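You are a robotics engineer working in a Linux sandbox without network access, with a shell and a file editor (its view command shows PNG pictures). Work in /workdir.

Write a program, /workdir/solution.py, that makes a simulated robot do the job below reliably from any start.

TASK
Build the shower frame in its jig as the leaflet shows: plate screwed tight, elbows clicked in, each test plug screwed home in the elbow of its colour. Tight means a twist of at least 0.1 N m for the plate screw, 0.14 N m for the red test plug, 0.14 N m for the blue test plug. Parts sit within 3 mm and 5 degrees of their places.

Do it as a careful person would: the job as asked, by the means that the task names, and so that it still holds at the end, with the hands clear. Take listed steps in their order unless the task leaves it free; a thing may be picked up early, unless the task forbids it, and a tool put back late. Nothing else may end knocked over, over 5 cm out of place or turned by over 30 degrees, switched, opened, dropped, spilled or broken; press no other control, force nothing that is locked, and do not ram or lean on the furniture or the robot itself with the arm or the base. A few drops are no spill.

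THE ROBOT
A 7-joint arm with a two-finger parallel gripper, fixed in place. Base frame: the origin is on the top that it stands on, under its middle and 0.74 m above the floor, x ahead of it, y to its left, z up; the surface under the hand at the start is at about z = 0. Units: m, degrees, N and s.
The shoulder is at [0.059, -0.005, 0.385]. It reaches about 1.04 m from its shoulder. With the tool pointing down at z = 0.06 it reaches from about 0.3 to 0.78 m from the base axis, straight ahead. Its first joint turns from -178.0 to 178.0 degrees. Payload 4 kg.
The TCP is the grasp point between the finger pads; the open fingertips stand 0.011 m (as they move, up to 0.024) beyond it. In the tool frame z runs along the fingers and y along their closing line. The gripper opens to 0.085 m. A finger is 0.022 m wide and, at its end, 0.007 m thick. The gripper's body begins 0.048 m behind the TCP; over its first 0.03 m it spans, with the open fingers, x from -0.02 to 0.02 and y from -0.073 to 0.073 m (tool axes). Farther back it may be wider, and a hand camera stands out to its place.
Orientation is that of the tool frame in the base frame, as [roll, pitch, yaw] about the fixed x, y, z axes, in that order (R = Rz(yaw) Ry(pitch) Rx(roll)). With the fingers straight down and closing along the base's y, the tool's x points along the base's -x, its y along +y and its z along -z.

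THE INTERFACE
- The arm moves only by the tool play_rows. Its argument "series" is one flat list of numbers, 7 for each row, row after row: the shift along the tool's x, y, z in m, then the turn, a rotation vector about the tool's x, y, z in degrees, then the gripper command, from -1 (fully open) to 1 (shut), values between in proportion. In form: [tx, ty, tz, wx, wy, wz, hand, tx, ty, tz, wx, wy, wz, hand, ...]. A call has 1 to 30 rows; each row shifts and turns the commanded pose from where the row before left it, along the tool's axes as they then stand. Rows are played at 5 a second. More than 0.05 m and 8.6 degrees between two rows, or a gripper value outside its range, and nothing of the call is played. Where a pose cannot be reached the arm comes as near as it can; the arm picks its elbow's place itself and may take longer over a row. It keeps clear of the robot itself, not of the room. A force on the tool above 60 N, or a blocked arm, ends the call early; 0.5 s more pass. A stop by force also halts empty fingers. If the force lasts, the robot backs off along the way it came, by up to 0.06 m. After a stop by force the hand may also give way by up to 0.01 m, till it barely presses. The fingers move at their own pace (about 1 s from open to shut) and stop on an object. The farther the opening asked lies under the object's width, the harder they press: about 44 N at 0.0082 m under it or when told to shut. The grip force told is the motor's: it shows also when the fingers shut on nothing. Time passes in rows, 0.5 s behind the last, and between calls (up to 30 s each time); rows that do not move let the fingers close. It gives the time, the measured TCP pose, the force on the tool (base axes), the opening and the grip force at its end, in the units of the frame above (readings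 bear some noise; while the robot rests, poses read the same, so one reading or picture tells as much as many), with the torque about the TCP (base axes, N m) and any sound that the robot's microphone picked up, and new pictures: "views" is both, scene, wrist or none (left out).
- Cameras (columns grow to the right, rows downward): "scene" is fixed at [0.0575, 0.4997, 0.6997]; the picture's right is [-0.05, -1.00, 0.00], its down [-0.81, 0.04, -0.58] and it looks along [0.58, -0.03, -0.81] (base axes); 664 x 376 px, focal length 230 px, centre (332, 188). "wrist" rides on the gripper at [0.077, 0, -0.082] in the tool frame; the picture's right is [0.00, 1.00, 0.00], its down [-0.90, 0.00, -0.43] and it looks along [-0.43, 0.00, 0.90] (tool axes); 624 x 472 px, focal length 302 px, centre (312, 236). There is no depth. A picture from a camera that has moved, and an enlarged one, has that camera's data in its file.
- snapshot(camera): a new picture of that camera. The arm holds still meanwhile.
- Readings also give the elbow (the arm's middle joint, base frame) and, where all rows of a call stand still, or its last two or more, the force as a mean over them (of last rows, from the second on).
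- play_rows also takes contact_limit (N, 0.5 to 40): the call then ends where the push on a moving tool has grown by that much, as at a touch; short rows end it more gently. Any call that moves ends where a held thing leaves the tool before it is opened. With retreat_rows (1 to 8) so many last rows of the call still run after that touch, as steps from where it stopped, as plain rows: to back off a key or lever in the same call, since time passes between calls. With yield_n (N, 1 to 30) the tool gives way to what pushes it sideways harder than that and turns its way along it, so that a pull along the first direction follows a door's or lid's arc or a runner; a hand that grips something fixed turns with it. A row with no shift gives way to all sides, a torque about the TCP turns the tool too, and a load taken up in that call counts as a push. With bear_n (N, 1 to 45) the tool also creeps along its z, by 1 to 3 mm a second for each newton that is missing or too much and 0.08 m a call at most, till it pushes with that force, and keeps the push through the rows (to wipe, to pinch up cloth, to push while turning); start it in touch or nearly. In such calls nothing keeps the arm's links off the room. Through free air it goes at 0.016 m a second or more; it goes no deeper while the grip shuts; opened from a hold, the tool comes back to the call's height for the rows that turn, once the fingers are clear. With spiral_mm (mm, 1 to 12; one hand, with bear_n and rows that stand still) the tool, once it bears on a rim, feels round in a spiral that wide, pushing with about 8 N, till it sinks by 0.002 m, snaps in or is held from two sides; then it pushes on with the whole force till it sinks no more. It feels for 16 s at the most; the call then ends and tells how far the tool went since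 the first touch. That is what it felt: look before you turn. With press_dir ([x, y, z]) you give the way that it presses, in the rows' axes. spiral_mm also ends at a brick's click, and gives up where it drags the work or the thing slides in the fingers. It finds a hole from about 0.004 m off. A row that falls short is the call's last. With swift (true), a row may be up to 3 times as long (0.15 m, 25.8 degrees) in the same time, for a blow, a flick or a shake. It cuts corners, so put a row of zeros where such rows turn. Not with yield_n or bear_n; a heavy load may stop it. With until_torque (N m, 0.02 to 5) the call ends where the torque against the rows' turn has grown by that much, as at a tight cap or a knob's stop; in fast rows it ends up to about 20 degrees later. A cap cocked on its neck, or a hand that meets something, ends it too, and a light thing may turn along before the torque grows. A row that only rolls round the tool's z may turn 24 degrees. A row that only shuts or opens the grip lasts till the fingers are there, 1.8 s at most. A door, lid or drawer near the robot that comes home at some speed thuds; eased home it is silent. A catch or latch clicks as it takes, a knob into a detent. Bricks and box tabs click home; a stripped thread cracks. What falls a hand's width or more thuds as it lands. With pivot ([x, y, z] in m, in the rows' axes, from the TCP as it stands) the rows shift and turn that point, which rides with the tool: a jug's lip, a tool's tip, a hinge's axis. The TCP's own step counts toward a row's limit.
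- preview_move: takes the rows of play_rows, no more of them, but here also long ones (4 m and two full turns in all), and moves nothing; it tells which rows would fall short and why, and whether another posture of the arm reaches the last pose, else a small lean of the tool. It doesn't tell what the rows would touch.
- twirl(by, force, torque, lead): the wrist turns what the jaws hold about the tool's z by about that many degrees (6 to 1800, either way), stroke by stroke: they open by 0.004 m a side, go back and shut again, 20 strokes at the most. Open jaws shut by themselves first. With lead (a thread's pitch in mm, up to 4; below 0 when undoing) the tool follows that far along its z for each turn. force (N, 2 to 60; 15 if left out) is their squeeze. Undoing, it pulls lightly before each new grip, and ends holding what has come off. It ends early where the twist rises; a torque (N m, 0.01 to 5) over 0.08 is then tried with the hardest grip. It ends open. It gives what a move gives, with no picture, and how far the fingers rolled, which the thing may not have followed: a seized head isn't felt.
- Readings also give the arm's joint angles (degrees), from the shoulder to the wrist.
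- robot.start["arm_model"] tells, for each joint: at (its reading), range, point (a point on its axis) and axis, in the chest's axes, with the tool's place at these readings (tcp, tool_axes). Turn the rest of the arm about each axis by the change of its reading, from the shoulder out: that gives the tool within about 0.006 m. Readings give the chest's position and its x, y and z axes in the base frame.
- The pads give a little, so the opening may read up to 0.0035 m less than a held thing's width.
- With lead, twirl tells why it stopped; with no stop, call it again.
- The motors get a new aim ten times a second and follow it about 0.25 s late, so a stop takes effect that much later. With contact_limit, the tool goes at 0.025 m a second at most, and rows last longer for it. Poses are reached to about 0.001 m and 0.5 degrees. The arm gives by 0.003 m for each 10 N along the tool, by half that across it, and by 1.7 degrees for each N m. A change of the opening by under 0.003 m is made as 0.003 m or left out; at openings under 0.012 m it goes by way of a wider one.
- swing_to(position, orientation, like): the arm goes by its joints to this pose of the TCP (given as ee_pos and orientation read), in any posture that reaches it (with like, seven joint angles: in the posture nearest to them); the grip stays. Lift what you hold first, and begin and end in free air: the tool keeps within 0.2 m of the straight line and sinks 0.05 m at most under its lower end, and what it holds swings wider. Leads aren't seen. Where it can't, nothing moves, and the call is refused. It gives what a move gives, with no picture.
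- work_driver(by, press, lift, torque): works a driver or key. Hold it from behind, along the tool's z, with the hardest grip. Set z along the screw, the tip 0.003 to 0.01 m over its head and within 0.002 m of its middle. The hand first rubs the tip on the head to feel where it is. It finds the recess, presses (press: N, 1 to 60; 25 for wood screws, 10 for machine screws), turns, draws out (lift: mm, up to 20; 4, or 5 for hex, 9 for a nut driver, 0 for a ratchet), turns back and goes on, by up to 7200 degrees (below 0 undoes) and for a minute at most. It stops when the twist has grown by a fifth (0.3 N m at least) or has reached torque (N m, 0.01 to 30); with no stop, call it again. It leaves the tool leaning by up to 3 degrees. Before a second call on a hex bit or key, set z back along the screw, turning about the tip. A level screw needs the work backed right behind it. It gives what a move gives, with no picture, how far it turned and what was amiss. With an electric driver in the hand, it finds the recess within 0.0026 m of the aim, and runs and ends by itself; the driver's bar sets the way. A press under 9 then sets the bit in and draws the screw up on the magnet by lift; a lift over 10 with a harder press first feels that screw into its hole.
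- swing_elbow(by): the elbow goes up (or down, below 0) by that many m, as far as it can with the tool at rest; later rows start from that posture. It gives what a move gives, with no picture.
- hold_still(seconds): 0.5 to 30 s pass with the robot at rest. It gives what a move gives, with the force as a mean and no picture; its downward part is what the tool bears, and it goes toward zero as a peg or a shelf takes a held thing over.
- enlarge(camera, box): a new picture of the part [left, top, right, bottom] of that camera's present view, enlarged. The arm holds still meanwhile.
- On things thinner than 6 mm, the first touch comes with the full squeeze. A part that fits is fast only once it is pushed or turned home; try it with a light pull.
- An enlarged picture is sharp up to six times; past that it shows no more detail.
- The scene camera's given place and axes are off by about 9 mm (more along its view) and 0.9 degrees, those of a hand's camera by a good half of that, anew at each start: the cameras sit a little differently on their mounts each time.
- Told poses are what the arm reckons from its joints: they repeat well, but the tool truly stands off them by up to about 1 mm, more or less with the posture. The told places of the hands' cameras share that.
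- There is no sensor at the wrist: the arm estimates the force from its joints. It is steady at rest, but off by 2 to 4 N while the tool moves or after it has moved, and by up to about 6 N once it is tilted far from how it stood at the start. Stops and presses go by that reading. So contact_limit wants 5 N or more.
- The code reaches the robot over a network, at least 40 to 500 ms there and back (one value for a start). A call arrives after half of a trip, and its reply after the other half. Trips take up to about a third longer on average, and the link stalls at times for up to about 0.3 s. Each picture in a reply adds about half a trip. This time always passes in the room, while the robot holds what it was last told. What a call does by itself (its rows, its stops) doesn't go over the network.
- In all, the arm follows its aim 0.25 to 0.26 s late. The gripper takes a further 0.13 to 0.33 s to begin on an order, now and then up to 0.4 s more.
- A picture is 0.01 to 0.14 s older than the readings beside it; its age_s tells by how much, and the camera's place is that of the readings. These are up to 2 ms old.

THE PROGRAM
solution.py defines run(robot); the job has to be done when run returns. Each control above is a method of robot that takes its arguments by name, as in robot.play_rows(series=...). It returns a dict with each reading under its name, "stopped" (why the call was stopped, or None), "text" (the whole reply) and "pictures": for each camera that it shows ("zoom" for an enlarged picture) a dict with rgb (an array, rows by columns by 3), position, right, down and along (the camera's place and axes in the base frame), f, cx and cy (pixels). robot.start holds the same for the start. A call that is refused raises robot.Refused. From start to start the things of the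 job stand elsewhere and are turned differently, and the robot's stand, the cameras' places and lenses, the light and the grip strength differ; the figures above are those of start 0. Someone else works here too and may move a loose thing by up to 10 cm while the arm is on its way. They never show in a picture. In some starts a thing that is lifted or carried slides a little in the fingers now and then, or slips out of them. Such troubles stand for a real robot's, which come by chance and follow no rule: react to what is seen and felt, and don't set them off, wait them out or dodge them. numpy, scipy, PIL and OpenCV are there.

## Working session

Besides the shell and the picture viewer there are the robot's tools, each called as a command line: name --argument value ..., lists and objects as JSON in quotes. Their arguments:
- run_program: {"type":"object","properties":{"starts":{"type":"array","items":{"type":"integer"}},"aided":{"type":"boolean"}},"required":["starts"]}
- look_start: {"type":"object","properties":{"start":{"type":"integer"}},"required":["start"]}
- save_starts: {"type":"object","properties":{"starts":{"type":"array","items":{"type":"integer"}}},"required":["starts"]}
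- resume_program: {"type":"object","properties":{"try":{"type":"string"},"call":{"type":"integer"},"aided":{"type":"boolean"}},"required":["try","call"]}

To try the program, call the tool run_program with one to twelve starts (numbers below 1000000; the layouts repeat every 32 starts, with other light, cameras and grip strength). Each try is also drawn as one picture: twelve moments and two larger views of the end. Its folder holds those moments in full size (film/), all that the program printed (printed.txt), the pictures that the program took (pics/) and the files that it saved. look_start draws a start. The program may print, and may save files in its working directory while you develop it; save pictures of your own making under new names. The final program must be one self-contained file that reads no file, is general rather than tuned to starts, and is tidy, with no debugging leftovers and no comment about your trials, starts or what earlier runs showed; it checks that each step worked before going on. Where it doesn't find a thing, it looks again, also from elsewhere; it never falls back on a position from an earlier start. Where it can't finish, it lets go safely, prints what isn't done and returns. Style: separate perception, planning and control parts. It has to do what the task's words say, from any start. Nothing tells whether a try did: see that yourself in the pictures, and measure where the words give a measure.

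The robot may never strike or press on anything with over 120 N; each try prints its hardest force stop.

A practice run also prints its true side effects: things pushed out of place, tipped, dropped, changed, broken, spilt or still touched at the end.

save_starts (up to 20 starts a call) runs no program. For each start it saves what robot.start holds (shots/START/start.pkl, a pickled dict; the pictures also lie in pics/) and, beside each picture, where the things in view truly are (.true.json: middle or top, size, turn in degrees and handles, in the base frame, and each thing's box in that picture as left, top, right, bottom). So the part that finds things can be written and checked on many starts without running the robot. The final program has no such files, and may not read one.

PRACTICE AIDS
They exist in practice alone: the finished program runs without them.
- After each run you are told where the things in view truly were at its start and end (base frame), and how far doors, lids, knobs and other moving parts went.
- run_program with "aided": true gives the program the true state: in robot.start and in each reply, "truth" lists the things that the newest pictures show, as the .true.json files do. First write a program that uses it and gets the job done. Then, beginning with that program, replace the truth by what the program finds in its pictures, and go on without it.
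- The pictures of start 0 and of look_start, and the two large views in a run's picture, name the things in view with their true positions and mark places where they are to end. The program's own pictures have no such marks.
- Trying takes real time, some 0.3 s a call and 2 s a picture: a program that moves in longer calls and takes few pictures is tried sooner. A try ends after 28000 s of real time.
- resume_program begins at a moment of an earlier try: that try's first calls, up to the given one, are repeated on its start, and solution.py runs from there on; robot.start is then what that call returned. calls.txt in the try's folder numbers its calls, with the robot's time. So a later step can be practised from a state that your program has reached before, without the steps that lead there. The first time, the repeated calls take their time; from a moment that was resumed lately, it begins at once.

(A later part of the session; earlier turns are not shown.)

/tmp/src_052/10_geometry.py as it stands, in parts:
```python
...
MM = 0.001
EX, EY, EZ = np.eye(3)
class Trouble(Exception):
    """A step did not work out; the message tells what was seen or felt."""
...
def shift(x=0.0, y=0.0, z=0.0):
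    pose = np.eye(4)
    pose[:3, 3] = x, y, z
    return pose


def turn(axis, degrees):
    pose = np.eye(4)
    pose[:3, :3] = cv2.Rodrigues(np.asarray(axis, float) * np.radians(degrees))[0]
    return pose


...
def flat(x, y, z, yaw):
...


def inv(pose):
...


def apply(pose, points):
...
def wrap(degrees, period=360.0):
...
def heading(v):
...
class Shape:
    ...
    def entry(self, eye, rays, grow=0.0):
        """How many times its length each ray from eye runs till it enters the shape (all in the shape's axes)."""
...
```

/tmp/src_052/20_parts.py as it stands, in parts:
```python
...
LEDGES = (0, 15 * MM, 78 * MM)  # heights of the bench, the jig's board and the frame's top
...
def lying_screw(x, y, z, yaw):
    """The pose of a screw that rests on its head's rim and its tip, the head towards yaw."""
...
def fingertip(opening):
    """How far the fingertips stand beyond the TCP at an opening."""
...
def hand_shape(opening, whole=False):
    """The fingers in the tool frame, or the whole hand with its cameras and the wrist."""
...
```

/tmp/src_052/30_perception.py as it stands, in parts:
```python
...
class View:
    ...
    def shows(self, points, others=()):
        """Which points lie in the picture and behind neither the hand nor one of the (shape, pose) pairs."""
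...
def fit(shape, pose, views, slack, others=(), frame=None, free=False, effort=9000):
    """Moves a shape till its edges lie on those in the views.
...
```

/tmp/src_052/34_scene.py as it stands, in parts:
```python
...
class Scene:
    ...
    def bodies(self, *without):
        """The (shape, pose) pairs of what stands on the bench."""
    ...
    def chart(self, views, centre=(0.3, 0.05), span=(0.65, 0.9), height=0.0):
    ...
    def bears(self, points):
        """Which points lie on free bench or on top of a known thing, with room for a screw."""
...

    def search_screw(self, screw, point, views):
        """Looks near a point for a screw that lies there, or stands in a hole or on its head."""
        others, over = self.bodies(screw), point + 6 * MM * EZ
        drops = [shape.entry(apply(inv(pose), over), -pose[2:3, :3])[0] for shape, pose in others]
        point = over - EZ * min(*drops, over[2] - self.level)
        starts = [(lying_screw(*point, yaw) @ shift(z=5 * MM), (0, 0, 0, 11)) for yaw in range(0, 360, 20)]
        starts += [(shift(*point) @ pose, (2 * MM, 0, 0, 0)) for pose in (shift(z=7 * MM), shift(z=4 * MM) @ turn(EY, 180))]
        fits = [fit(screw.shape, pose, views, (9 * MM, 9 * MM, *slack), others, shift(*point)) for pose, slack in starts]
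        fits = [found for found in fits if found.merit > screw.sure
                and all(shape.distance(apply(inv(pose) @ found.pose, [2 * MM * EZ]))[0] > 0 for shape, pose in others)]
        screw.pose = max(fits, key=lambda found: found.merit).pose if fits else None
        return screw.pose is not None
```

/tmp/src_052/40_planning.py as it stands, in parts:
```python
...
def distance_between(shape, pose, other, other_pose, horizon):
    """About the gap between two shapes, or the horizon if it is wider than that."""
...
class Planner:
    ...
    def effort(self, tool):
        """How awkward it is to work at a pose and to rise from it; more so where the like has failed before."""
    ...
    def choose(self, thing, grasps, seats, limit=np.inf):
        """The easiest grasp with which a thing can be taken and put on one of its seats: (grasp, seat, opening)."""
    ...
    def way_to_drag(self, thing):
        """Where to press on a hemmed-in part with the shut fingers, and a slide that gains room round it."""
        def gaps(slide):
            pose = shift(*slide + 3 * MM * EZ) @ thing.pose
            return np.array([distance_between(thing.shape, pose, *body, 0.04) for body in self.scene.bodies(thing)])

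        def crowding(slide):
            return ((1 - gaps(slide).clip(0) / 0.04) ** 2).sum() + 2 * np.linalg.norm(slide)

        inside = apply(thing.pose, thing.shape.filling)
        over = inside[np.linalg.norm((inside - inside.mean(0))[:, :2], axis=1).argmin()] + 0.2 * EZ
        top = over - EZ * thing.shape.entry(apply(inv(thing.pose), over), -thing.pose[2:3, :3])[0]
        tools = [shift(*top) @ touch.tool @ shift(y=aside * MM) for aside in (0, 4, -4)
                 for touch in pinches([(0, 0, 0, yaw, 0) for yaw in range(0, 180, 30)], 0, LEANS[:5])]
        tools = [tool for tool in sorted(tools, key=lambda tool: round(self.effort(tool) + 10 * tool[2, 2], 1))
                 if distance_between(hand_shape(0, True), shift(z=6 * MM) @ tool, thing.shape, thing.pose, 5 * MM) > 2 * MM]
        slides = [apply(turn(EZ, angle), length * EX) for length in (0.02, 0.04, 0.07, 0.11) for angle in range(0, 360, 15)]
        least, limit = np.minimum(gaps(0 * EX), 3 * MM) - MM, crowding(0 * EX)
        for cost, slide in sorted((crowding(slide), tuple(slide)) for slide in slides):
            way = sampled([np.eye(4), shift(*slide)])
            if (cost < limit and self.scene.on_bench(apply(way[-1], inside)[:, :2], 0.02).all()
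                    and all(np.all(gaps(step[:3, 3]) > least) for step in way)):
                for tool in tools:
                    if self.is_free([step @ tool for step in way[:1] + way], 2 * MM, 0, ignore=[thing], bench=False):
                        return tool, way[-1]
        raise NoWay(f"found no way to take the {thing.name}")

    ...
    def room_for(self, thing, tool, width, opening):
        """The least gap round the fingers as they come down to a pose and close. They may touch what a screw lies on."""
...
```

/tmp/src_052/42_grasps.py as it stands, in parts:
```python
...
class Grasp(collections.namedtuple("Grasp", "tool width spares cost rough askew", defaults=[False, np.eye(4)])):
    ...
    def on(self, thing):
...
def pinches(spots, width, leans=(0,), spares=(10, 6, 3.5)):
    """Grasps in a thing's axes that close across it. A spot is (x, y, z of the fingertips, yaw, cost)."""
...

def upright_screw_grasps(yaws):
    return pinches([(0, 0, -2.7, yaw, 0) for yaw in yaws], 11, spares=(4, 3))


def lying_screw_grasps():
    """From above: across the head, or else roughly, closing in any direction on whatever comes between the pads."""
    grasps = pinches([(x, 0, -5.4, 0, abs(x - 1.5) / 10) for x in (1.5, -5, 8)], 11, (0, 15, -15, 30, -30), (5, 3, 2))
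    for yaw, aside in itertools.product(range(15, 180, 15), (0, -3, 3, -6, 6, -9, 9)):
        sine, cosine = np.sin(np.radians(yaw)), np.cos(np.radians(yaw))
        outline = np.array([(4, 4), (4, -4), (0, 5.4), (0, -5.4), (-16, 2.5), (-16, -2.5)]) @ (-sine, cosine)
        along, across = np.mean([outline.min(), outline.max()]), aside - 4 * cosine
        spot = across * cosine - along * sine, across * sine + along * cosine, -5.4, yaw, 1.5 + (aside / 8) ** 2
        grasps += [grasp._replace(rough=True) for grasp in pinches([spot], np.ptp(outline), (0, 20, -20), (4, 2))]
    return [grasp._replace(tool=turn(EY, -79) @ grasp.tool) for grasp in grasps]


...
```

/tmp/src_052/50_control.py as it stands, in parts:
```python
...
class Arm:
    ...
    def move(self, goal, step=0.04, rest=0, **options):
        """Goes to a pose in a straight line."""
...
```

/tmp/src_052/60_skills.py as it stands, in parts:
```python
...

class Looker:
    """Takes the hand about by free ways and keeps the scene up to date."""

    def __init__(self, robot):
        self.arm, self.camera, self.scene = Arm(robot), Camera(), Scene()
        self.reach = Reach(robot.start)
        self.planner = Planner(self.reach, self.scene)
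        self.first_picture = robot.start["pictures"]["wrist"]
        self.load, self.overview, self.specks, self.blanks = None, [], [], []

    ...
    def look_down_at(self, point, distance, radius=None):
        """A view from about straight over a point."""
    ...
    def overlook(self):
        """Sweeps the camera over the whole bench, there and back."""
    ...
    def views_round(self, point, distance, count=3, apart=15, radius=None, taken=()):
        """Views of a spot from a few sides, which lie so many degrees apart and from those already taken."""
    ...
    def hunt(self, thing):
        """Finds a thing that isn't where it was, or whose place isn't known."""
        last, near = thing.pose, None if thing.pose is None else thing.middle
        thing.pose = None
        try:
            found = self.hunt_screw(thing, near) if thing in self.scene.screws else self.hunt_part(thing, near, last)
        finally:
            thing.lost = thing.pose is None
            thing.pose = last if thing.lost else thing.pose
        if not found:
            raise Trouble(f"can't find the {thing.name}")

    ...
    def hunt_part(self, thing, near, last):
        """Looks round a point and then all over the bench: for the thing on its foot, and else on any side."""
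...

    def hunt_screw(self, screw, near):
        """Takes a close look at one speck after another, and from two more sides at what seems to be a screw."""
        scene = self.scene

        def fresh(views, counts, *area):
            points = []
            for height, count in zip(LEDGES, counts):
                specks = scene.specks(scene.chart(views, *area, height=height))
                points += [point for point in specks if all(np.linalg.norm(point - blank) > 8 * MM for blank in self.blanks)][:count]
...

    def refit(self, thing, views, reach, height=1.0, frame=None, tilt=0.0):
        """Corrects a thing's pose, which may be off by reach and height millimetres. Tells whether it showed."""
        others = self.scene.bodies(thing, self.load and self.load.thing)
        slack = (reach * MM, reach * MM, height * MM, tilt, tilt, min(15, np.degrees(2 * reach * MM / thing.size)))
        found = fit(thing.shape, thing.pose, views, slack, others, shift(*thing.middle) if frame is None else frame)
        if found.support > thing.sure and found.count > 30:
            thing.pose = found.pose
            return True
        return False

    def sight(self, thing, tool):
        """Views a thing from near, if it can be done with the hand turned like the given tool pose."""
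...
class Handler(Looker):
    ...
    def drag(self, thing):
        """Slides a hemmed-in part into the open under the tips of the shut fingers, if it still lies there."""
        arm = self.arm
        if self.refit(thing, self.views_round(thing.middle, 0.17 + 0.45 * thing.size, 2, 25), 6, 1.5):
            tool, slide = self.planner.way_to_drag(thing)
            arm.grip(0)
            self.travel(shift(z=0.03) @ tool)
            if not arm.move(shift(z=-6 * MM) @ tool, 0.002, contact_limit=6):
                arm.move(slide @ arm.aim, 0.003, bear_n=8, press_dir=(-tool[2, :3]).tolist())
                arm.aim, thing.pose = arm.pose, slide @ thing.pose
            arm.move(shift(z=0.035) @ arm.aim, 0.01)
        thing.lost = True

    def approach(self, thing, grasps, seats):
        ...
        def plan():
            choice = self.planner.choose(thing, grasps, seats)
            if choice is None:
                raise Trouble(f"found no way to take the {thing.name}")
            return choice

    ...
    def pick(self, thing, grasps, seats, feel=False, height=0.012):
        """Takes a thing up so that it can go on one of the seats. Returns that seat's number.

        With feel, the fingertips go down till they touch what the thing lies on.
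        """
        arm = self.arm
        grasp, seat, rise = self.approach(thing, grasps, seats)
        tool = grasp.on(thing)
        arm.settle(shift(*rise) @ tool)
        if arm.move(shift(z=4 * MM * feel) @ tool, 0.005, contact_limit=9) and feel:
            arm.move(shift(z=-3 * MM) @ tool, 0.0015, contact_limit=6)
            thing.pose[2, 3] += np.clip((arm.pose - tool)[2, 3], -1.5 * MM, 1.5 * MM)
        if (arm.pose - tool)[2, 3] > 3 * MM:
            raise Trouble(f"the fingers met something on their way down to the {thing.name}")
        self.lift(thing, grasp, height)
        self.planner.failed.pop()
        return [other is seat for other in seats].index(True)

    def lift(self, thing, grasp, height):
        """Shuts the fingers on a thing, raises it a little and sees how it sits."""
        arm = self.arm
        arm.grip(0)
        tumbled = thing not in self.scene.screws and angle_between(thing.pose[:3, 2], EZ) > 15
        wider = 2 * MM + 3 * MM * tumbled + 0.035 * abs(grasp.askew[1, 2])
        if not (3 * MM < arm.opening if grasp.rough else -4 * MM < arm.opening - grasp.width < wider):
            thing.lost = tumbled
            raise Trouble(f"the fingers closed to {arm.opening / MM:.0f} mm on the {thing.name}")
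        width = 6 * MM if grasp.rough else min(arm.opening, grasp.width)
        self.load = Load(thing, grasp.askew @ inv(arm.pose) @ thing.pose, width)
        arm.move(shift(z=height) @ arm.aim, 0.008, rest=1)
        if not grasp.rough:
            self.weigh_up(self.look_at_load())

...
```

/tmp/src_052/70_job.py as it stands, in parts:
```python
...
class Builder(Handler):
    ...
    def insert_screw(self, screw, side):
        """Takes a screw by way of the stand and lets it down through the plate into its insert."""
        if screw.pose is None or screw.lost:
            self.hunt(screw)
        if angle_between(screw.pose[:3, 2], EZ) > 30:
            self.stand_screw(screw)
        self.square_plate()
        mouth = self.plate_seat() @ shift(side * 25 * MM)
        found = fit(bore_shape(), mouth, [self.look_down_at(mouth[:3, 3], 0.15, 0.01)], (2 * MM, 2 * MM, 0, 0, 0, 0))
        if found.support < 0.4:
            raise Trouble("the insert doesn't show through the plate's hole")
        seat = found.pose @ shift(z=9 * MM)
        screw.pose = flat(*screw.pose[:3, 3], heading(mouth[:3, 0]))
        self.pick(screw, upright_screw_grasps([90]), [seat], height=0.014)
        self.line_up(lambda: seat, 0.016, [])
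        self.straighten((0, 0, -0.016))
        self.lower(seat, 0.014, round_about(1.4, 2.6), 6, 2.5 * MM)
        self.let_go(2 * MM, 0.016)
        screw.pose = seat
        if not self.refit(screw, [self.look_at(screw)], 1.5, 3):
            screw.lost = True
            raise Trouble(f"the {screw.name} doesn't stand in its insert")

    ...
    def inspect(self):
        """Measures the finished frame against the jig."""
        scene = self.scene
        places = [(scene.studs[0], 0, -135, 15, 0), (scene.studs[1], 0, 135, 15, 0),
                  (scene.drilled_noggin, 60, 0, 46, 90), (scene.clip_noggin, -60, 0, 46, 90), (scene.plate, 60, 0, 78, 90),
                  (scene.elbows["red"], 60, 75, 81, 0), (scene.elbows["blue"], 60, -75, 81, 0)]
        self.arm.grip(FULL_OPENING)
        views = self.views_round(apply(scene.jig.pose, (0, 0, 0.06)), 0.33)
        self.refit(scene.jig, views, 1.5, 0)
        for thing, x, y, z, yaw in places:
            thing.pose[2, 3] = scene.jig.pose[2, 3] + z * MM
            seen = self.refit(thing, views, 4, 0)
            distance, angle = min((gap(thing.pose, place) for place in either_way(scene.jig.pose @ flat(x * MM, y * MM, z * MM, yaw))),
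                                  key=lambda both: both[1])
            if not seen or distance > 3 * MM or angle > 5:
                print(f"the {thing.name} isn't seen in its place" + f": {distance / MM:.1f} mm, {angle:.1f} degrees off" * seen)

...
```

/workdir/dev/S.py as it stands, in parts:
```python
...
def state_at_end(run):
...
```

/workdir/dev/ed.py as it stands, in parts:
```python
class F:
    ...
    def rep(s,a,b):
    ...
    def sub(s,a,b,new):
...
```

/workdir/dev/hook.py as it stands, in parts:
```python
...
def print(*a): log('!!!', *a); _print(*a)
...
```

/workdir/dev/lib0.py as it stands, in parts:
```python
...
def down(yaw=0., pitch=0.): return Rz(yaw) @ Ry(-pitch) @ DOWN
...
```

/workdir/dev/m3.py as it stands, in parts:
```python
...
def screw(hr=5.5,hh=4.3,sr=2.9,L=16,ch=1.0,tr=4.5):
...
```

```bash
cd /workdir && grep -v "search_screw\|^  #" runs/051_start182/log.txt | tail -62 | cut -c1-190 | head -48
```

```text
  screw hunt13 [ 0.63 -0.58  0.  ]
   -> False mixer plate [0.357, 0.067, 0.088] -90.0 t0; plate screw [0.429, -0.043, 0.004] -36.0 t79;
  screw hunt14 [ 0.18 -0.31  0.  ]
   -> False mixer plate [0.357, 0.067, 0.088] -90.0 t0; plate screw [0.429, -0.043, 0.004] -36.0 t79;
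  specks h0 v12 [(430, -43), (268, -394), (160, -109), (439, -286), (622, -214)]
  specks h15 v12 [(259, -100), (265, -388), (481, -82), (340, 230), (481, -37)]
  specks h78 v12 [(358, 41), (358, 122), (340, 152), (355, 11), (370, -25)]
  screw hunt15 [ 0.43 -0.04  0.  ]
   -> (430.3 -38.2 6.6 y88.71 t79.0) mixer plate [0.357, 0.067, 0.088] -90.0 t0; plate screw [0.429, -0.043, 0.004] -36.0 t79;
 fit358 refit second plate screw s0.69 n200 (428.6 -37.5 5.8 y91.01 t79.1) d[0.95 1.71 0.51][-3.82  0.11  0.44]
  truth mixer plate [0.357, 0.067, 0.088] -90.0 t0; plate screw [0.429, -0.043, 0.004] -36.0 t79;
 found (428.6 -37.5 5.8 y91.01 t79.1) middle [428.91 -43.5    4.6 ]
 fit359 refit screw stand s0.84 n199 (481.2 -59.7 -0.7 y90.02 t0.0) d[ 0.06 -0.61 -0.23][ 0.    0.   -0.44]
 round screw stand s0.73 n245
 round blue test plug s0.75 n144
 round blue elbow s0.00 n0
 fit363 refit second plate screw s0.47 n561 (429.4 -37.7 6.3 y83.09 t79.1) d[-0.57 -0.79 -0.11][ 7.78  0.04 -1.5 ]
!!! second plate screw in its insert: found no way to take the second plate screw
 fit364 refit screw stand s0.86 n227 (480.7 -60.2 -0.9 y89.91 t0.0) d[-0.46  0.51 -0.18][ 0.    0.   -0.11]
 round screw stand s0.80 n238
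 round blue test plug s0.78 n256
 round blue elbow s0.69 n153
 fit368 refit second plate screw s0.43 n421 (427.0 -37.0 8.1 y74.32 t79.1) d[-1.75  2.46  0.72][ 8.62  0.04 -1.66]
!!! second plate screw in its insert: found no way to take the second plate screw
 fit369 refit screw stand s0.88 n228 (480.5 -60.3 -0.9 y89.97 t0.0) d[-0.15  0.17  0.07][0.   0.   0.07]
 round screw stand s0.79 n237
 round blue test plug s0.77 n256
 round blue elbow s0.66 n160
 fit373 refit second plate screw s0.40 n340 (424.6 -39.4 8.9 y91.13 t79.1) d[-1.26  1.73 -2.69][-16.52  -0.09   3.18]
!!! second plate screw in its insert: found no way to take the second plate screw
 fit374 refit screw stand s0.86 n228 (480.6 -60.3 -0.6 y89.97 t0.0) d[ 0.01 -0.15  0.27][ 0.  0. -0.]
 round screw stand s0.79 n237
 round blue test plug s0.79 n256
 round blue elbow s0.64 n157
 fit378 refit second plate screw s0.43 n343 (424.5 -38.5 8.1 y90.31 t79.1) d[0.96 0.08 0.74][ 0.81  0.   -0.16]
!!! second plate screw in its insert: found no way to take the second plate screw
 fit379 refit screw stand s0.87 n228 (480.8 -60.4 -0.7 y90.00 t0.0) d[-0.11 -0.13 -0.08][0.   0.   0.03]
 round screw stand s0.80 n237
 round blue test plug s0.80 n255
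 round blue elbow s0.63 n158
 fit383 refit second plate screw s0.43 n330 (424.3 -38.2 8.0 y89.75 t79.1) d[0.16 0.16 0.3 ][ 0.55  0.   -0.11]
!!! second plate screw in its insert: found no way to take the second plate screw
 fit384 refit screw stand s0.88 n228 (480.8 -60.4 -0.8 y90.01 t0.0) d[ 0.02 -0.06 -0.09][0.   0.   0.02]
 round screw stand s0.81 n237
 round blue test plug s0.80 n256
 round blue elbow s0.64 n159
 fit388 refit second plate screw s0.45 n328 (424.2 -38.1 7.8 y90.47 t79.1) d[0.17 0.11 0.03][-0.7  -0.    0.14]
!!! second plate screw in its insert: found no way to take the second plate screw
```

```bash
cd /workdir/dev && sed -i 's/^print(.screw in jig/if len(sys.argv)>3: t.pose=lying_screw(*np.array(list(map(float,sys.argv[3:6])))*MM-(0,0,5.4*MM),float(sys.argv[6]))\n&/' t50.py && OMP_NUM_THREADS=1 python t50.py 051_start182 1 428.6 -37.5 5.8 91; grep -n "def hand_shape" -A26 ../src/20_parts.py
```

```text
screw in jig [ 132.67 -108.74    4.72] 90.93659118906466 stand [ 184.58 -125.28   -0.72]
6
(np.float64(-0.0), 0.0, 3.6, 20, 1, 20, [(np.float64(0.0), 'jig'), (np.float64(9.5), 'screw stand')], [0.0, 0.0, 0.0, 0.0, 2.0, 0.0])
(np.float64(-2.2), 2.8, 2.8, 21, -164, 0, [(np.float64(-2.2), 'jig'), (np.float64(1.7), 'mixer plate')], [0.0, 0.0, 0.0, 0.2, 0.0, 1.3])
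(np.float64(-3.0), 0.0, 2.9, 20, 1, 20, [(np.float64(-3.0), 'jig'), (np.float64(12.5), 'screw stand')], [0.0, 0.0, 0.0, 0.0, 2.0, 0.0])
(np.float64(-3.8), 0.0, 2.8, 21, 16, 0, [(np.float64(-3.8), 'mixer plate'), (np.float64(-2.2), 'jig')], [0.1, 0.1, 0.1, 0.0, inf, 0.0])
136:def hand_shape(opening, whole=False):
137-    """The fingers in the tool frame, or the whole hand with its cameras and the wrist."""
138-    half, tip = opening / MM / 2, fingertip(opening) / MM
139-    shape = Shape().box((-20, 20), (-38, 38), (-80, -48 if whole else -60), False)
140-    for s in SIDES:
141-        shape.box((-11, 11), sorted((s * half, s * (half + 7))), (tip - 38, tip), False)
142-        for rib in ([(6, 3.5), (11.3, 6), (13.2, 14), (13.2, 46), (6, 46)], [(6, 17), (12, 17), (28, 46), (6, 46)]):
143-            shape.prism([(s * (half + y), tip - z) for y, z in rib], 0, -8, 8, edges=False)
144-        links = [(half + 1, tip - 48), (half + 3, tip - 38), (half + 14, tip - 38), (half + 32, tip - 48),
145-                 (min(half + 58, 73), -75), (8, -80)]
146-        shape.prism([(s * y, z) for y, z in links], 0, -20, 20, edges=False)
147-    if whole:
148-        shape.rod((0, 0), 39, 2, -125, -76, ()).rod((0, 0), 47, 2, -350, -125, ())
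149-        shape.box((55, 99), (-18, 18), (-115, -66), False).box((28, 74), (-48, 48), (-178, -113), False)
150-        shape.box((-68, -30), (-22, 22), (-117, -62), False)
151-    return shape
152-
153-
154-def pad_edges(opening):
155-    """The crisp edges of the two finger pads in the tool frame."""
156-    shape, half, tip = Shape(0.8), opening / MM / 2, fingertip(opening) / MM
157-    for s in SIDES:
158-        shape.line((-11, s * half, tip - 30), (-11, s * half, tip - 6))
159-        shape.line((-5, s * half, tip), (5, s * half, tip))
160-        shape.line((11, s * (half + 1.52), tip - 35), (11, s * (half + 1.52), tip - 6))
161-        shape.line((11, s * (half + 6.53), tip - 33), (11, s * (half + 6.53), tip - 6))
162-        shape.line((11, s * (half + 2.5), tip - 37.5), (11, s * (half + 6), tip - 37.5), 0.3)
```

```bash
cd /workdir/dev && cat > t52.py <<'E'
from t18 import *
st,sc,pl=state_at_end(sys.argv[1]); t=sc.screws[int(sys.argv[2])]; J=sc.jig.pose
t.pose=lying_screw(*np.array(list(map(float,sys.argv[3:6])))*MM-(0,0,5.4*MM),float(sys.argv[6]))
for g in lying_screw_grasps():
    tool=g.on(t); e=pl.effort(tool); off=apply(inv(J),apply(tool,(0,0,fingertip(g.width))))*1e3
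    if abs(wrap(heading(tool[:3,0]),180))>5 or off[0]<137: continue
    op=g.width+2*g.spares[-1]; room=pl.room_for(t,tool,g.width,op); hs=hand_shape(round(op,3),True)
    who=sorted((round(float(distance_between(hs,tool,o.shape,o.pose,0.02))*1e3,1),o.name) for o in sc.things if o.pose is not None and o is not t)[:3]
    print(f'{room*1e3:.1f} e{e:.1f} y{heading(tool[:3,0]):.0f} lean{np.degrees(tool[0,2]):.0f}',off.round(1),who)
E
OMP_NUM_THREADS=1 python t52.py 051_start182 1 428.6 -37.5 5.8 91
```

```text
-18.9 einf y-179 lean20 [ 138.7 -108.6    3.2] [(-18.8, 'first stud'), (-13.1, 'drilled noggin'), (-10.3, 'mixer plate')]
-18.9 e0.6 y1 lean20 [ 138.7 -108.6    3.2] [(-18.8, 'first stud'), (-14.6, 'mixer plate'), (-13.8, 'drilled noggin')]
-0.6 einf y-179 lean-0 [ 138.7 -108.6    0.5] [(-0.6, 'jig'), (2.1, 'mixer plate'), (7.8, 'first stud')]
-16.1 einf y-179 lean20 [ 141.7 -108.6    3.2] [(-16.1, 'first stud'), (-14.1, 'drilled noggin'), (-10.4, 'mixer plate')]
-11.2 e0.0 y1 lean0 [ 138.7 -108.6    0.5] [(-11.2, 'mixer plate'), (-0.6, 'jig'), (7.8, 'drilled noggin')]
-16.1 e0.6 y1 lean20 [ 141.7 -108.6    3.2] [(-16.1, 'first stud'), (-15.3, 'drilled noggin'), (-14.6, 'mixer plate')]
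-0.9 einf y-179 lean-0 [ 141.7 -108.6    0.5] [(-0.9, 'mixer plate'), (2.4, 'jig'), (10.8, 'first stud')]
-14.1 einf y-179 lean20 [ 144.7 -108.5    3.2] [(-14.1, 'drilled noggin'), (-14.0, 'first stud'), (-10.4, 'mixer plate')]
-0.0 einf y-179 lean-20 [ 138.6 -108.6    3.2] [(0.0, 'jig'), (9.5, 'screw stand'), (15.7, 'mixer plate')]
-11.2 e0.0 y1 lean0 [ 141.7 -108.6    0.5] [(-11.2, 'mixer plate'), (2.4, 'jig'), (7.8, 'drilled noggin')]
-0.0 e0.0 y1 lean-20 [ 138.6 -108.6    3.2] [(0.0, 'jig'), (9.5, 'screw stand'), (14.1, 'leaflet')]
-15.3 e0.5 y1 lean20 [ 144.7 -108.5    3.2] [(-15.3, 'drilled noggin'), (-14.7, 'mixer plate'), (-13.3, 'first stud')]
```

```bash
cd /workdir && for r in 178 184; do grep -v "search_screw\|^  #\| round " runs/051_start$r/log.txt | awk '/DROP/{buf=""} {buf=buf"\n"$0} END{print buf}' | sed 's/mixer plate \[[^;]*;//' | cut -c1-170 | head -36; done
```

```text
!!! DROP second plate screw [0.4  0.16 0.16]
!!! second plate screw in its insert: the second plate screw has left the fingers
 hunt second plate screw (397.7 163.4 0.8 y-89.91 t0.2)
  specks h0 v3 [(456, 122), (537, 278), (537, 107), (537, 17), (537, 137)]
  specks hunt38 [0.4  0.16]
  specks h15 v3 [(480, 113), (480, 71), (387, 161), (405, 284), (258, 119)]
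  specks h78 v3 [(357, 188), (342, 305), (357, 269), (339, 131), (342, 152)]
  screw hunt39 [0.36 0.19 0.08]
   -> False  plate screw [0.397, 0.162, 0.025] -168.0 t0; plate screw [0.356, 0.24, 0.081] 43.0 t0;
  screw hunt40 [0.46 0.12 0.  ]
   -> False  plate screw [0.397, 0.162, 0.025] -168.0 t0; plate screw [0.356, 0.24, 0.081] 43.0 t0;
  screw hunt41 [0.48 0.11 0.02]
   -> False  plate screw [0.397, 0.162, 0.025] -168.0 t0; plate screw [0.356, 0.24, 0.081] 43.0 t0;
  screw hunt42 [0.48 0.07 0.02]
   -> False  plate screw [0.397, 0.162, 0.025] -168.0 t0; plate screw [0.356, 0.24, 0.081] 43.0 t0;
  screw hunt43 [0.54 0.11 0.  ]
   -> False  plate screw [0.397, 0.162, 0.025] -168.0 t0; plate screw [0.356, 0.24, 0.081] 43.0 t0;
  screw hunt44 [0.34 0.31 0.08]
   -> False  plate screw [0.397, 0.162, 0.025] -168.0 t0; plate screw [0.356, 0.24, 0.081] 43.0 t0;
  screw hunt45 [0.54 0.28 0.  ]
   -> False  plate screw [0.397, 0.162, 0.025] -168.0 t0; plate screw [0.356, 0.24, 0.081] 43.0 t0;
  screw hunt46 [0.54 0.02 0.  ]
   -> False  plate screw [0.397, 0.162, 0.025] -168.0 t0; plate screw [0.356, 0.24, 0.081] 43.0 t0;
  specks h0 v12 [(481, -211), (643, -1), (160, -166), (439, -28), (628, -433)]
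  specks h15 v12 [(256, 50), (340, 386), (223, 50), (481, 68), (481, 113)]
  specks h78 v12 [(355, 191), (370, 305), (370, 275), (370, 125), (370, 155)]
  screw hunt47 [ 0.48 -0.21  0.  ]
   -> False 
  screw hunt48 [ 0.16 -0.17  0.  ]
   -> False 
  screw hunt49 [ 0.44 -0.03  0.  ]
   -> False 
  screw hunt50 [ 0.63 -0.43  0.  ]
   -> False 
  screw hunt51 [ 0.31 -0.35  0.  ]

!!! DROP first plate screw [ 0.41 -0.05  0.16]
!!! first plate screw in its insert: the first plate screw has left the fingers
 hunt first plate screw (407.3 -46.7 -0.0 y-89.94 t0.6)
  specks h0 v3 [(510, -220), (540, -7), (429, -184), (540, 11), (459, -130)]
  specks hunt10 [ 0.41 -0.05]
  specks h15 v3 [(480, -181), (480, -136), (405, -34), (258, -13), (273, -76)]
  specks h78 v3 [(357, -10), (357, -61), (216, -145), (216, 74), (336, -100)]
  screw hunt11 [ 0.36 -0.06  0.08]
   -> False  plate screw [0.409, -0.035, 0.019] 23.0 t79;
  screw hunt12 [ 0.36 -0.01  0.08]
   -> False  plate screw [0.409, -0.035, 0.019] 23.0 t79;
  screw hunt13 [ 0.48 -0.14  0.01]
   -> False  plate screw [0.409, -0.035, 0.019] 23.0 t79;
  screw hunt14 [ 0.43 -0.18 -0.  ]
   -> False  plate screw [0.409, -0.035, 0.019] 23.0 t79;
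  screw hunt15 [ 0.54 -0.01 -0.  ]
   -> False  plate screw [0.409, -0.035, 0.019] 23.0 t79;
  screw hunt16 [ 0.54  0.01 -0.  ]
   -> False  plate screw [0.409, -0.035, 0.019] 23.0 t79;
  screw hunt17 [ 0.48 -0.18  0.01]
   -> False  plate screw [0.409, -0.035, 0.019] 23.0 t79;
  screw hunt18 [ 0.51 -0.22 -0.  ]
   -> (506.5 -221.2 6.3 y172.12 t79.0)  plate screw [0.512, -0.222, 0.004] 47.0 t79; plate screw [0.409, -0.035, 0.019] 23.0 t79;
 fit417 refit first plate screw s0.76 n581 (506.6 -221.2 5.6 y172.04 t80.9) d[ 0.7  -0.02 -0.15][ 0.14  1.9  -0.02]
  truth  plate screw [0.512, -0.222, 0.004] 47.0 t79; plate screw [0.409, -0.035, 0.019] 23.0 t79;
 found (506.6 -221.2 5.6 y172.04 t80.9) middle [ 512.57 -222.      4.63]
 fit418 refit screw stand s0.92 n228 (480.4 -160.1 -0.5 y90.11 t0.0) d[-0.37 -0.04 -0.29][0.   0.   0.03]
 fit424 refit first plate screw s0.64 n258 (506.0 -221.1 4.9 y171.84 t80.9) d[0.8  0.01 0.4 ][ 0.19 -0.   -0.03]
 fit425 refit first plate screw s0.67 n278 (506.3 -220.9 5.4 y172.14 t80.9) d[-0.52 -0.28 -0.17][-0.3   0.    0.05]
 fit426 weigh first plate screw s0.76 n197 d[-0.27  0.43 -0.34][-0.58 -1.18 -0.01]
 fit429 refit first plate screw s0.65 n293 (224.3 -613.7 5.7 y105.35 t78.8) d[0.27 0.04 0.61][ 0.28 -0.   -0.06]
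 fit430 refit first plate screw s0.68 n303 (224.4 -613.8 5.5 y105.83 t78.8) d[ 0.13 -0.11 -0.2 ][-0.47  0.    0.09]
 fit431 weigh first plate screw s0.65 n215 d[ 0.   -0.05 -0.07][ 1.52 -0.5  -0.  ]
 fit432 weigh first plate screw s0.69 n215 d[ 0.17 -0.03 -0.09][-0.01 -0.05 -0.  ]
 fit433 refit screw stand s0.81 n62 (480.0 -159.8 -0.3 y90.19 t0.0) d[0.32 0.37 0.2 ][0.   0.   0.08]
```

```bash
cd /workdir/dev && cat ed.py && cat > _e.py <<'E'
from ed import F
with F('src/34_scene.py') as f:
    f.sub('    def search_screw(self, screw, point, views):', '        fits = [fit(screw.shape', '''    def ground(self, point):
        """Where a thing that falls from a point comes down."""
        return point - EZ * min(point[2] - self.level, *(shape.entry(apply(inv(pose), point), -pose[2:3, :3])[0]
                                                         for shape, pose in self.bodies(*self.screws)))

    def search_screw(self, screw, point, views):
        """Looks near a point for a screw that lies there, or stands in a hole, on its tip or on its head."""
        others, point = self.bodies(screw), self.ground(point + 6 * MM * EZ)
        starts = [(lying_screw(*point, yaw) @ shift(z=5 * MM), (0, 0, 0, 11)) for yaw in range(0, 360, 20)]
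        starts += [(shift(*point) @ pose, (2 * MM, 0, 0, 0))
                   for pose in (shift(z=7 * MM), shift(z=16 * MM), shift(z=4 * MM) @ turn(EY, 180))]
''')
with F('src/60_skills.py') as f:
    f.rep("self.load, self.overview, self.specks, self.blanks = None, [], [], []", "self.load, self.overview, self.specks, self.blanks, self.doubts = None, [], [], [], []")
    f.rep("""            found = self.hunt_screw(thing, near) if thing in self.scene.screws else self.hunt_part(thing, near, last)
""", """            found = (self.hunt_screw if thing in self.scene.screws else self.hunt_part)(thing, near, last)
""")
    f.sub('    def hunt_screw(self, screw, near):', '    def refit(self', '''    def screw_places(self, near):
        """Points at which a screw may lie: round the point where it was, then all over the bench."""
        scene = self.scene

        def fresh(views, counts, *area):
            points = []
            for height, count in zip(LEDGES, counts):
                specks = scene.specks(scene.chart(views, *area, height=height))
                points += [point for point in specks if not count_near(self.blanks, point)][:count]
            return points

        if near is not None:
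            yield scene.ground(near + 0.2 * EZ)
            points = fresh(self.views_round(near, 0.27), (6, 5, 3), near[:2], (0.2, 0.2))
            yield from sorted(points, key=lambda point: np.linalg.norm((point - near)[:2]))
        while self.specks:
            yield self.specks.pop(0)
        yield from fresh(self.overlook(), (8, 3, 2))

    def check_place(self, screw, point):
        """Takes a close look at a point, and from two more sides at what seems to be a screw. Tells how well one shows."""
        with contextlib.suppress(NoWay):
            if self.scene.bears(point[None])[0]:
                view = self.look_down_at(point, 0.17, 0.025)
                if self.scene.search_screw(screw, point, [view]):
                    return self.refit(screw, self.views_round(screw.middle, 0.17, 2, 20, 0.025, [view]), 2, 1.5, tilt=8)
        return 0

    def hunt_screw(self, screw, near, last):
        """Takes the first screw that shows plainly; if none does, the best of the doubtful ones that is least tried."""
        doubtful = []
        for point in self.screw_places(near):
            merit = self.check_place(screw, point)
            if merit > 0.55:
                break
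            if merit > screw.sure:
                doubtful.append((merit - 0.2 * count_near(self.doubts, screw.middle), len(doubtful), screw.pose))
            else:
                self.blanks.append(point)
            screw.pose = None
        else:
            if not doubtful:
                return False
            screw.pose = max(doubtful)[2]
            self.doubts.append(screw.middle)
        for twin in self.scene.screws:
            if twin.pose is None and near is not None and np.linalg.norm(screw.middle - near) > 0.13:
                twin.pose, twin.lost = last, True
        return True

''')
    f.rep('''millimetres. Tells whether it showed."""''', '''millimetres. Tells how well it showed; 0 if not."""''')
    f.rep("""            thing.pose = found.pose
            return True
        return False

    def sight""", """            thing.pose = found.pose
            return found.merit
        return 0

    def sight""")
    f.rep("""        self.planner.failed.pop()
""", """        self.planner.failed.pop()
        self.blanks = []
""")
    f.rep("""        arm = self.arm
        if self.refit(thing, self.views_round(thing.middle, 0.17 + 0.45""", """        arm, thing.lost = self.arm, True
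        if self.refit(thing, self.views_round(thing.middle, 0.17 + 0.45""")
    f.rep("""            arm.move(shift(z=0.035) @ arm.aim, 0.01)
        thing.lost = True
""", """            arm.move(shift(z=0.035) @ arm.aim, 0.01)
""")
    f.rep("""            if choice is None:
                raise Trouble(f"found no way""", """            if choice is None:
                thing.lost = thing in self.scene.screws
                raise Trouble(f"found no way""")
    f.rep("""            thing.lost = tumbled
""", """            thing.lost = tumbled or thing in self.scene.screws
""")
    f.rep("""class Looker:""", '''def count_near(points, point):
    """How many of some points stand for the same small thing as a given one."""
    return sum(np.linalg.norm(other - point) < 8 * MM for other in points)


class Looker:''')
with F('src/42_grasps.py') as f:
    f.rep("(0, -3, 3, -6, 6, -9, 9))", "(0, -3, 3, -6, 6, -8.5, 8.5, -10.5, 10.5))")
    f.rep("(0, 20, -20), (4, 2))", "(0, 10, -10, 20, -20), (4, 2))")
with F('src/40_planning.py') as f:
    f.rep("touch.tool @ shift(y=aside * MM) for aside in (0, 4, -4)", "touch.tool @ shift(x * MM, y * MM) for x, y in ((0, 0), (0, 4), (0, -4), (9, 0), (-9, 0))")
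    f.rep("3 * MM) - MM, crowding(0 * EX)", "3 * MM) - MM, max(crowding(0 * EX), 0.05)")
with F('src/70_job.py') as f:
    f.rep("""        screw.pose = flat(*screw.pose[:3, 3], heading(mouth[:3, 0]))
        self.pick(screw, upright_screw_grasps([90]), [seat], height=0.014)
""", """        for spin in (0, 30, -30, 60, -60, 90):
            screw.pose = flat(*screw.pose[:3, 3], heading(mouth[:3, 0]) + spin)
            if self.planner.choose(screw, upright_screw_grasps(), [seat]):
                break
        else:
            self.drag(screw)
            raise Trouble(f"the {screw.name} stood where the fingers don't get round it")
        self.pick(screw, upright_screw_grasps(), [seat], height=0.014)
""")
    f.rep("""            seen = self.refit(thing, views, 4, 0)
""", """            seen = self.refit(thing, views, 4, 0) > 0
""")
with F('src/42_grasps.py') as f:
    f.rep("""def upright_screw_grasps(yaws):
    return pinches([(0, 0, -2.7, yaw, 0) for yaw in yaws], 11, spares=(4, 3))""", """def upright_screw_grasps():
    return pinches([(0, 0, -2.7, 90, 0)], 11, spares=(4, 3))""")
E
python _e.py; cd ..; grep -n "upright_screw_grasps\|self.refit(.*)\s*[|&*+]\|def entry" src/*.py dev/fake.py; grep -n "def entry" -A14 src/10_geometry.py; cat dev/fake.py
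```

```text
class F:
    def __init__(s,p): s.p='/workdir/'+p; s.t=open(s.p).read()
    def rep(s,a,b):
        assert s.t.count(a)==1,(s.t.count(a),a); s.t=s.t.replace(a,b); return s
    def sub(s,a,b,new):
        i=s.t.index(a); j=s.t.index(b,i) if b else len(s.t); s.t=s.t[:i]+new+s.t[j:]; return s
    def __enter__(s): return s
    def __exit__(s,*a):
        if a[0] is None: open(s.p,'w').write(s.t)
src/10_geometry.py:182:    def entry(self, eye, rays, grow=0.0):
src/42_grasps.py:63:def upright_screw_grasps():
src/70_job.py:136:            if self.planner.choose(screw, upright_screw_grasps(), [seat]):
src/70_job.py:141:        self.pick(screw, upright_screw_grasps(), [seat], height=0.014)
182:    def entry(self, eye, rays, grow=0.0):
183-        """How many times its length each ray from eye runs till it enters the shape (all in the shape's axes)."""
184-        nearest = np.full(len(rays), np.inf)
185-        for normals, offsets in self.solids:
186-            rate = rays @ normals.T
187-            rate[np.abs(rate) < 1e-12] = 1e-12
188-            share = (offsets + grow - normals @ eye) / rate
189-            enter, leave = np.where(rate < 0, share, 0).max(1), np.where(rate > 0, share, np.inf).min(1)
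190-            nearest = np.where(enter < leave, np.minimum(nearest, enter), nearest)
191-        return nearest
192-
193-    def hides(self, eye, points, grow=-0.25 * MM):
194-        """Which points lie behind or in the shape as seen from eye."""
195-        return self.entry(eye, points - eye, grow) < 1
196-
# kinematic fake robot with perfect perception, to exercise the planner and the flow of steps
from S import *
import traceback
class FakeArm(Arm):
    def __init__(s, pose, reach, b):
        s.order, s.heard, s.aim, s.pose, s.opening, s.stopped, s.reach, s.b = -1.0, [], pose, pose, 0.085, None, reach, b
        s.rows = 0; s.robot = type('R', (), dict(Refused=KeyError)); s.upd(); s.worst = (1, None)
    def upd(s):
        p = s.reach.posture(s.pose, getattr(s, 'joints', None))
        if p is None: raise RuntimeError('out of reach')
        jump = np.abs(p[0] - getattr(s, 'joints', p[0])).max(); s.joints = p[0]
        if jump > 60 or np.abs(p[0][4:]).max() > 170: s.b.notes.append(f'JUMP{jump:.0f} {p[0].round()}')
    def swing(s, goal, joints):
        s.aim = s.pose = goal; s.rows += np.abs(joints - s.joints).max() / 5; s.joints = joints; s.swings = getattr(s, 'swings', 0) + 1; return True
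    def follow(s, poses, rest=0, wary=True, **o):
        for p in poses: s.aim = s.pose = p; s.upd(); s.rows += 1
        return True
    def grip(s, w): s.opening = w
    def picture(s, box=None): return s.b.first_picture
class Fake(Builder):
    def __init__(s, sc, pl, st):
        s.scene, s.planner, s.reach = sc, pl, pl.reach; s.camera = Camera(); s.camera.mount = st['mount']
        s.arm = FakeArm(pl.reach.polar(0.36, 0, 0.36), pl.reach, s); s.first_picture = st['lens']; s.load = None; s.notes = []
    def look(s, *a): return type('V', (), dict(pose=s.arm.pose @ s.camera.mount))
    def refit(s, *a, **k): return True
    def weigh_up(s, v): pass
    def look_round(s, t): s.look_down_at(t.middle, 0.33)
    def check_load(s): pass
    def hunt(s, t):
        s.views_round(t.middle, 0.36, 4); s.views_round(t.middle, 0.19 + 0.45 * t.size, 5, 28); t.lost = False
        s.notes.append('hunt')
    def lift(s, thing, grasp, height):
        s.arm.opening = grasp.width; s.load = Load(thing, inv(s.arm.pose) @ thing.pose, grasp.width); s.arm.move(shift(z=height) @ s.arm.aim)
        s.notes.append(f'lift c{grasp.cost:.1f} e{s.planner.effort(s.arm.pose):.1f}')
    def lower(s, seat, entry, *a, **k):
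        s.arm.move(seat @ inv(s.load.hold)); return seat
    def set_down(s, spot):
        t = s.load.thing; s.travel(shift(z=0.02) @ spot @ inv(s.load.hold)); s.arm.move(spot @ inv(s.load.hold)); s.let_go(); s.notes.append(f'down t{angle_between(t.pose[:3,2],EZ):.0f}')
        if t not in s.scene.screws:
            up = t.shape.toppled(unit(t.pose[2, :3] + np.random.normal(0, 0.04, 3))); mid = t.middle
            R = stood_on(t.pose[:3, :3] @ up) @ t.pose; t.pose = R; R[:2, 3] += (mid - t.middle)[:2] + np.random.normal(0, 0.005, 2) * (angle_between(up, EZ) > 15)
            R[2, 3] += s.scene.level - apply(R, t.shape.probes)[:, 2].min(); s.notes.append(f'>{angle_between(up, EZ):.0f}')
    def drag(s, t):
        tool, slide = s.planner.way_to_drag(t); s.arm.grip(0); s.travel(shift(z=0.03) @ tool); s.arm.move(slide @ tool); s.arm.move(shift(z=0.035) @ s.arm.aim); t.pose = slide @ t.pose; s.notes.append(f'drag{(slide[:2,3]*1e3).round()}')
    def square_plate(s): s.look_down_at(s.scene.plate.middle, 0.22)
    def turn_screw(s, t, tight): s.hover_over(t, 0.015, 0.04, 110)
    def click_in(s, c, top=0.04):
        e = s.scene.elbows[c]; s.arm.grip(0.019); s.travel(tool_down(e.pose[:3, 3] + (top + 0.036) * EZ, heading(e.pose[:3, 3] - s.reach.shoulder))); return True
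    def tighten_plug(s, c):
        for r in (-40, 139): s.hover_over(s.scene.plugs[c], 0.0135, 0.07, r)
import S
_fit = S.fit
def nofit(shape, pose, *a, **k): return Fit(pose, 1, 100)
def play(b, first=1, last=99, say=True):
    S.fit = nofit; ok = True
    for i, (name, step) in enumerate(b.steps()):
        if i < first or i > last: continue
        t = time.process_time(); b.notes = []; r0 = b.arm.rows
        try: step()
        except Exception as e:
            print('  FAIL', i, name, repr(e), [f.name for f in traceback.extract_tb(e.__traceback__)][1:], b.notes); ok = False; break
        if say or 'JUMP' in str(b.notes) or len(b.notes) > 4 or time.process_time() - t > 20: print('  ', i, name, f'cpu{time.process_time() - t:.0f} rows{b.arm.rows - r0:.0f} sw{b.arm.swings}', b.notes)
    S.fit = _fit
    return ok
```

```bash
cd /workdir && sed -n 1,100p src/30_perception.py | grep -n "class View" -A34; grep -n "class Camera" -A12 src/30_perception.py; ls runs/052_start187/pics | sed -n '150,156p'; cat runs/052_start187/pics/$(ls runs/052_start187/pics | grep json | sed -n 60p); cat dev/S.py | head -50
```

```text
50:class View:
51-    """A picture with the state of the hand when it was taken."""
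52-
53-    def __init__(self, picture, tool, opening, camera, load=None):
54-        self.picture, self.tool, self.opening, self.camera = picture, tool, opening, camera
55-        self.load = load
56-        self.rgb = np.asarray(picture["rgb"], np.uint8)
57-        self.focal, self.centre = picture["f"], np.array([picture["cx"], picture["cy"]]) - 0.5
58-        self.size = np.array(self.rgb.shape[1::-1])
59-        self.tones = (4000 * cv2.GaussianBlur(np.sqrt(self.rgb.astype(np.float32) + 10), (0, 0), 0.7)).astype(np.uint16)
60-        self.hand = hand_shape(round(opening, 4))
61-
62-    @property
63-    def pose(self):
64-        return self.tool @ self.camera.mount
65-
66-    def project(self, points):
67-        """Pixels and depths of points in the base frame."""
68-        local = apply(inv(self.pose), points)
69-        depth = local[:, 2].clip(min=1e-3)
70-        return local[:, :2] / depth[:, None] * self.focal + self.centre, depth
71-
72-    def rays(self, pixels):
73-        """Directions through pixels, in the camera's axes."""
74-        return np.c_[(np.asarray(pixels) - self.centre) / self.focal, np.ones(len(pixels))]
75-
76-    def tone(self, pixels):
77-        """The colours at a grid of pixels, on a scale on which the grain is about even."""
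78-        return cv2.remap(self.tones, pixels.astype(np.float32), None, cv2.INTER_LINEAR,
79-                         borderMode=cv2.BORDER_REPLICATE) / np.float32(4000)
80-
81-    def carried(self, apart_from):
82-        """The thing in the fingers as a (shape, pose) pair in a list, unless it has the given shape."""
83-        if self.load is None or self.load.thing.shape is apart_from:
84-            return []
7:class Camera:
8-    """The hand's camera and its place in the tool frame, which is told only roughly."""
9-
10-    def __init__(self):
11-        self.mount = shift(0.077, 0, -0.082) @ turn(EZ, 90) @ turn(EX, -25.5)
12-
13-    def calibrate(self, views):
14-        """Corrects the mount from the finger pads and from overlapping views. Returns the bench's height."""
15-        middle = np.median([view.rgb for view in views], axis=0).astype(np.uint8)
16-        fingers = View(dict(views[0].picture, rgb=middle), np.eye(4), views[0].opening, self)
17-        pads = pad_edges(fingers.opening)
18-
19-        def shift_to_pads(starts, slack):
270_zoom.png
279_zoom.json
279_zoom.png
288_wrist.json
288_wrist.png
290_zoom.json
290_zoom.png
{"position": [0.4789, 0.357, 0.2494], "right": [0.9989, -0.0473, -0.0007], "down": [-0.0423, -0.9001, 0.4337], "along": [-0.0211, -0.4332, -0.901], "f": 301.7, "cx": 312.0, "cy": 236.0, "age_s": 0.024}import glob,pickle,time,sys,json
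exec(''.join(open(f).read() for f in sorted(glob.glob('/workdir/src/*.py'))))
from mont import mont
np.set_printoptions(suppress=True,linewidth=170,precision=2)
def survey_of(path,cache={}):
    import os
    cam=Camera(); V=[View(p,T,w,cam) for p,T,w in pickle.load(open(path+'/survey.pkl','rb'))]
    if os.path.exists(path+'/cal.pkl'): cam.mount,z=pickle.load(open(path+'/cal.pkl','rb'))
    else: z=cam.calibrate(V); pickle.dump((cam.mount,z),open(path+'/cal.pkl','wb'))
    return V,z
def overlay(v,items,others=(),free=False):
    im=np.ascontiguousarray(v.rgb.copy())
    for sh,pose in items:
        eye=apply(inv(pose),v.pose[:3,3]); P,T=sh.outline_from(eye); P=apply(pose,P[~sh.hides(eye,P)])
        uv=v.project(P)[0]; ok=v.shows(P,others) if not free else np.all((uv>3)&(uv<v.size-4),1)
        for p in uv[ok]: im[int(round(p[1])),int(round(p[0]))]=(0,255,0); im[int(round(p[1])),int(round(p[0]))+1]=(0,255,0)
    return im
def truth(n):
    T=[]
    for c in ('scene','wrist'):
        for t in json.load(open(f'/workdir/shots/{n%32}/pics/000_{c}.true.json'))['things']:
            if not any(t['name']==u['name'] and t['centre']==u['centre'] for u in T): T.append(t)
    return T
def load_fit(run,k):
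    name,p0,p1,vs,mount,slack,frame,poses=pickle.load(open(glob.glob(f'/workdir/runs/{run}*/fit{k:03d}.pkl')[0],'rb'))
    cam=Camera(); cam.mount=mount; sc=Scene(); by={t.name:t for t in sc.things}
    for n,p in poses.items(): by[n].pose=p
    V=[View(p,T,w,cam,l and Load(by[l[0]],l[1],w)) for p,T,w,l in vs]
    return by.get(name),p0,p1,V,sc
def grid(ims,cols,w=400,path='/tmp/a.png'):
    from PIL import Image
    ims=[cv2.resize(im,(w,int(w*0.756)),interpolation=cv2.INTER_AREA) for im in ims]
    while len(ims)%cols: ims.append(ims[0]*0)
    Image.fromarray(np.vstack([np.hstack(ims[i:i+cols]) for i in range(0,len(ims),cols)])).save(path)
def load_state(run,i):
    st=pickle.load(open(glob.glob(f'/workdir/runs/{run}*/state{i:02d}.pkl')[0],'rb'))
    sc=Scene(); by={t.name:t for t in sc.things}
    for n,p,ip in st['things']: by[n].pose=p
    sc.studs=[by[n] for n in st['studs']]
    sc.__dict__.update(st['scene']); r=Reach.__new__(Reach); r.__dict__.update(st['reach'])
    return st,sc,Planner(r,sc)
_load_state=load_state
BASE,LAYOUTS=pickle.load(open('/workdir/dev/layouts.pkl','rb'))
def scene_of(level,poses):
    sc=Scene(); sc.level=level
    for t in sc.things: t.pose=None if poses.get(t.name) is None else poses[t.name].copy()
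    sc.studs.sort(key=lambda s:s.pose[:3,3]@sc.jig.pose[:3,1]); r=Reach.__new__(Reach); r.__dict__.update(BASE['reach'])
    return dict(BASE),sc,Planner(r,sc)
def load_state(run,i):
    if i==1 and run in LAYOUTS: return scene_of(*LAYOUTS[run])
```

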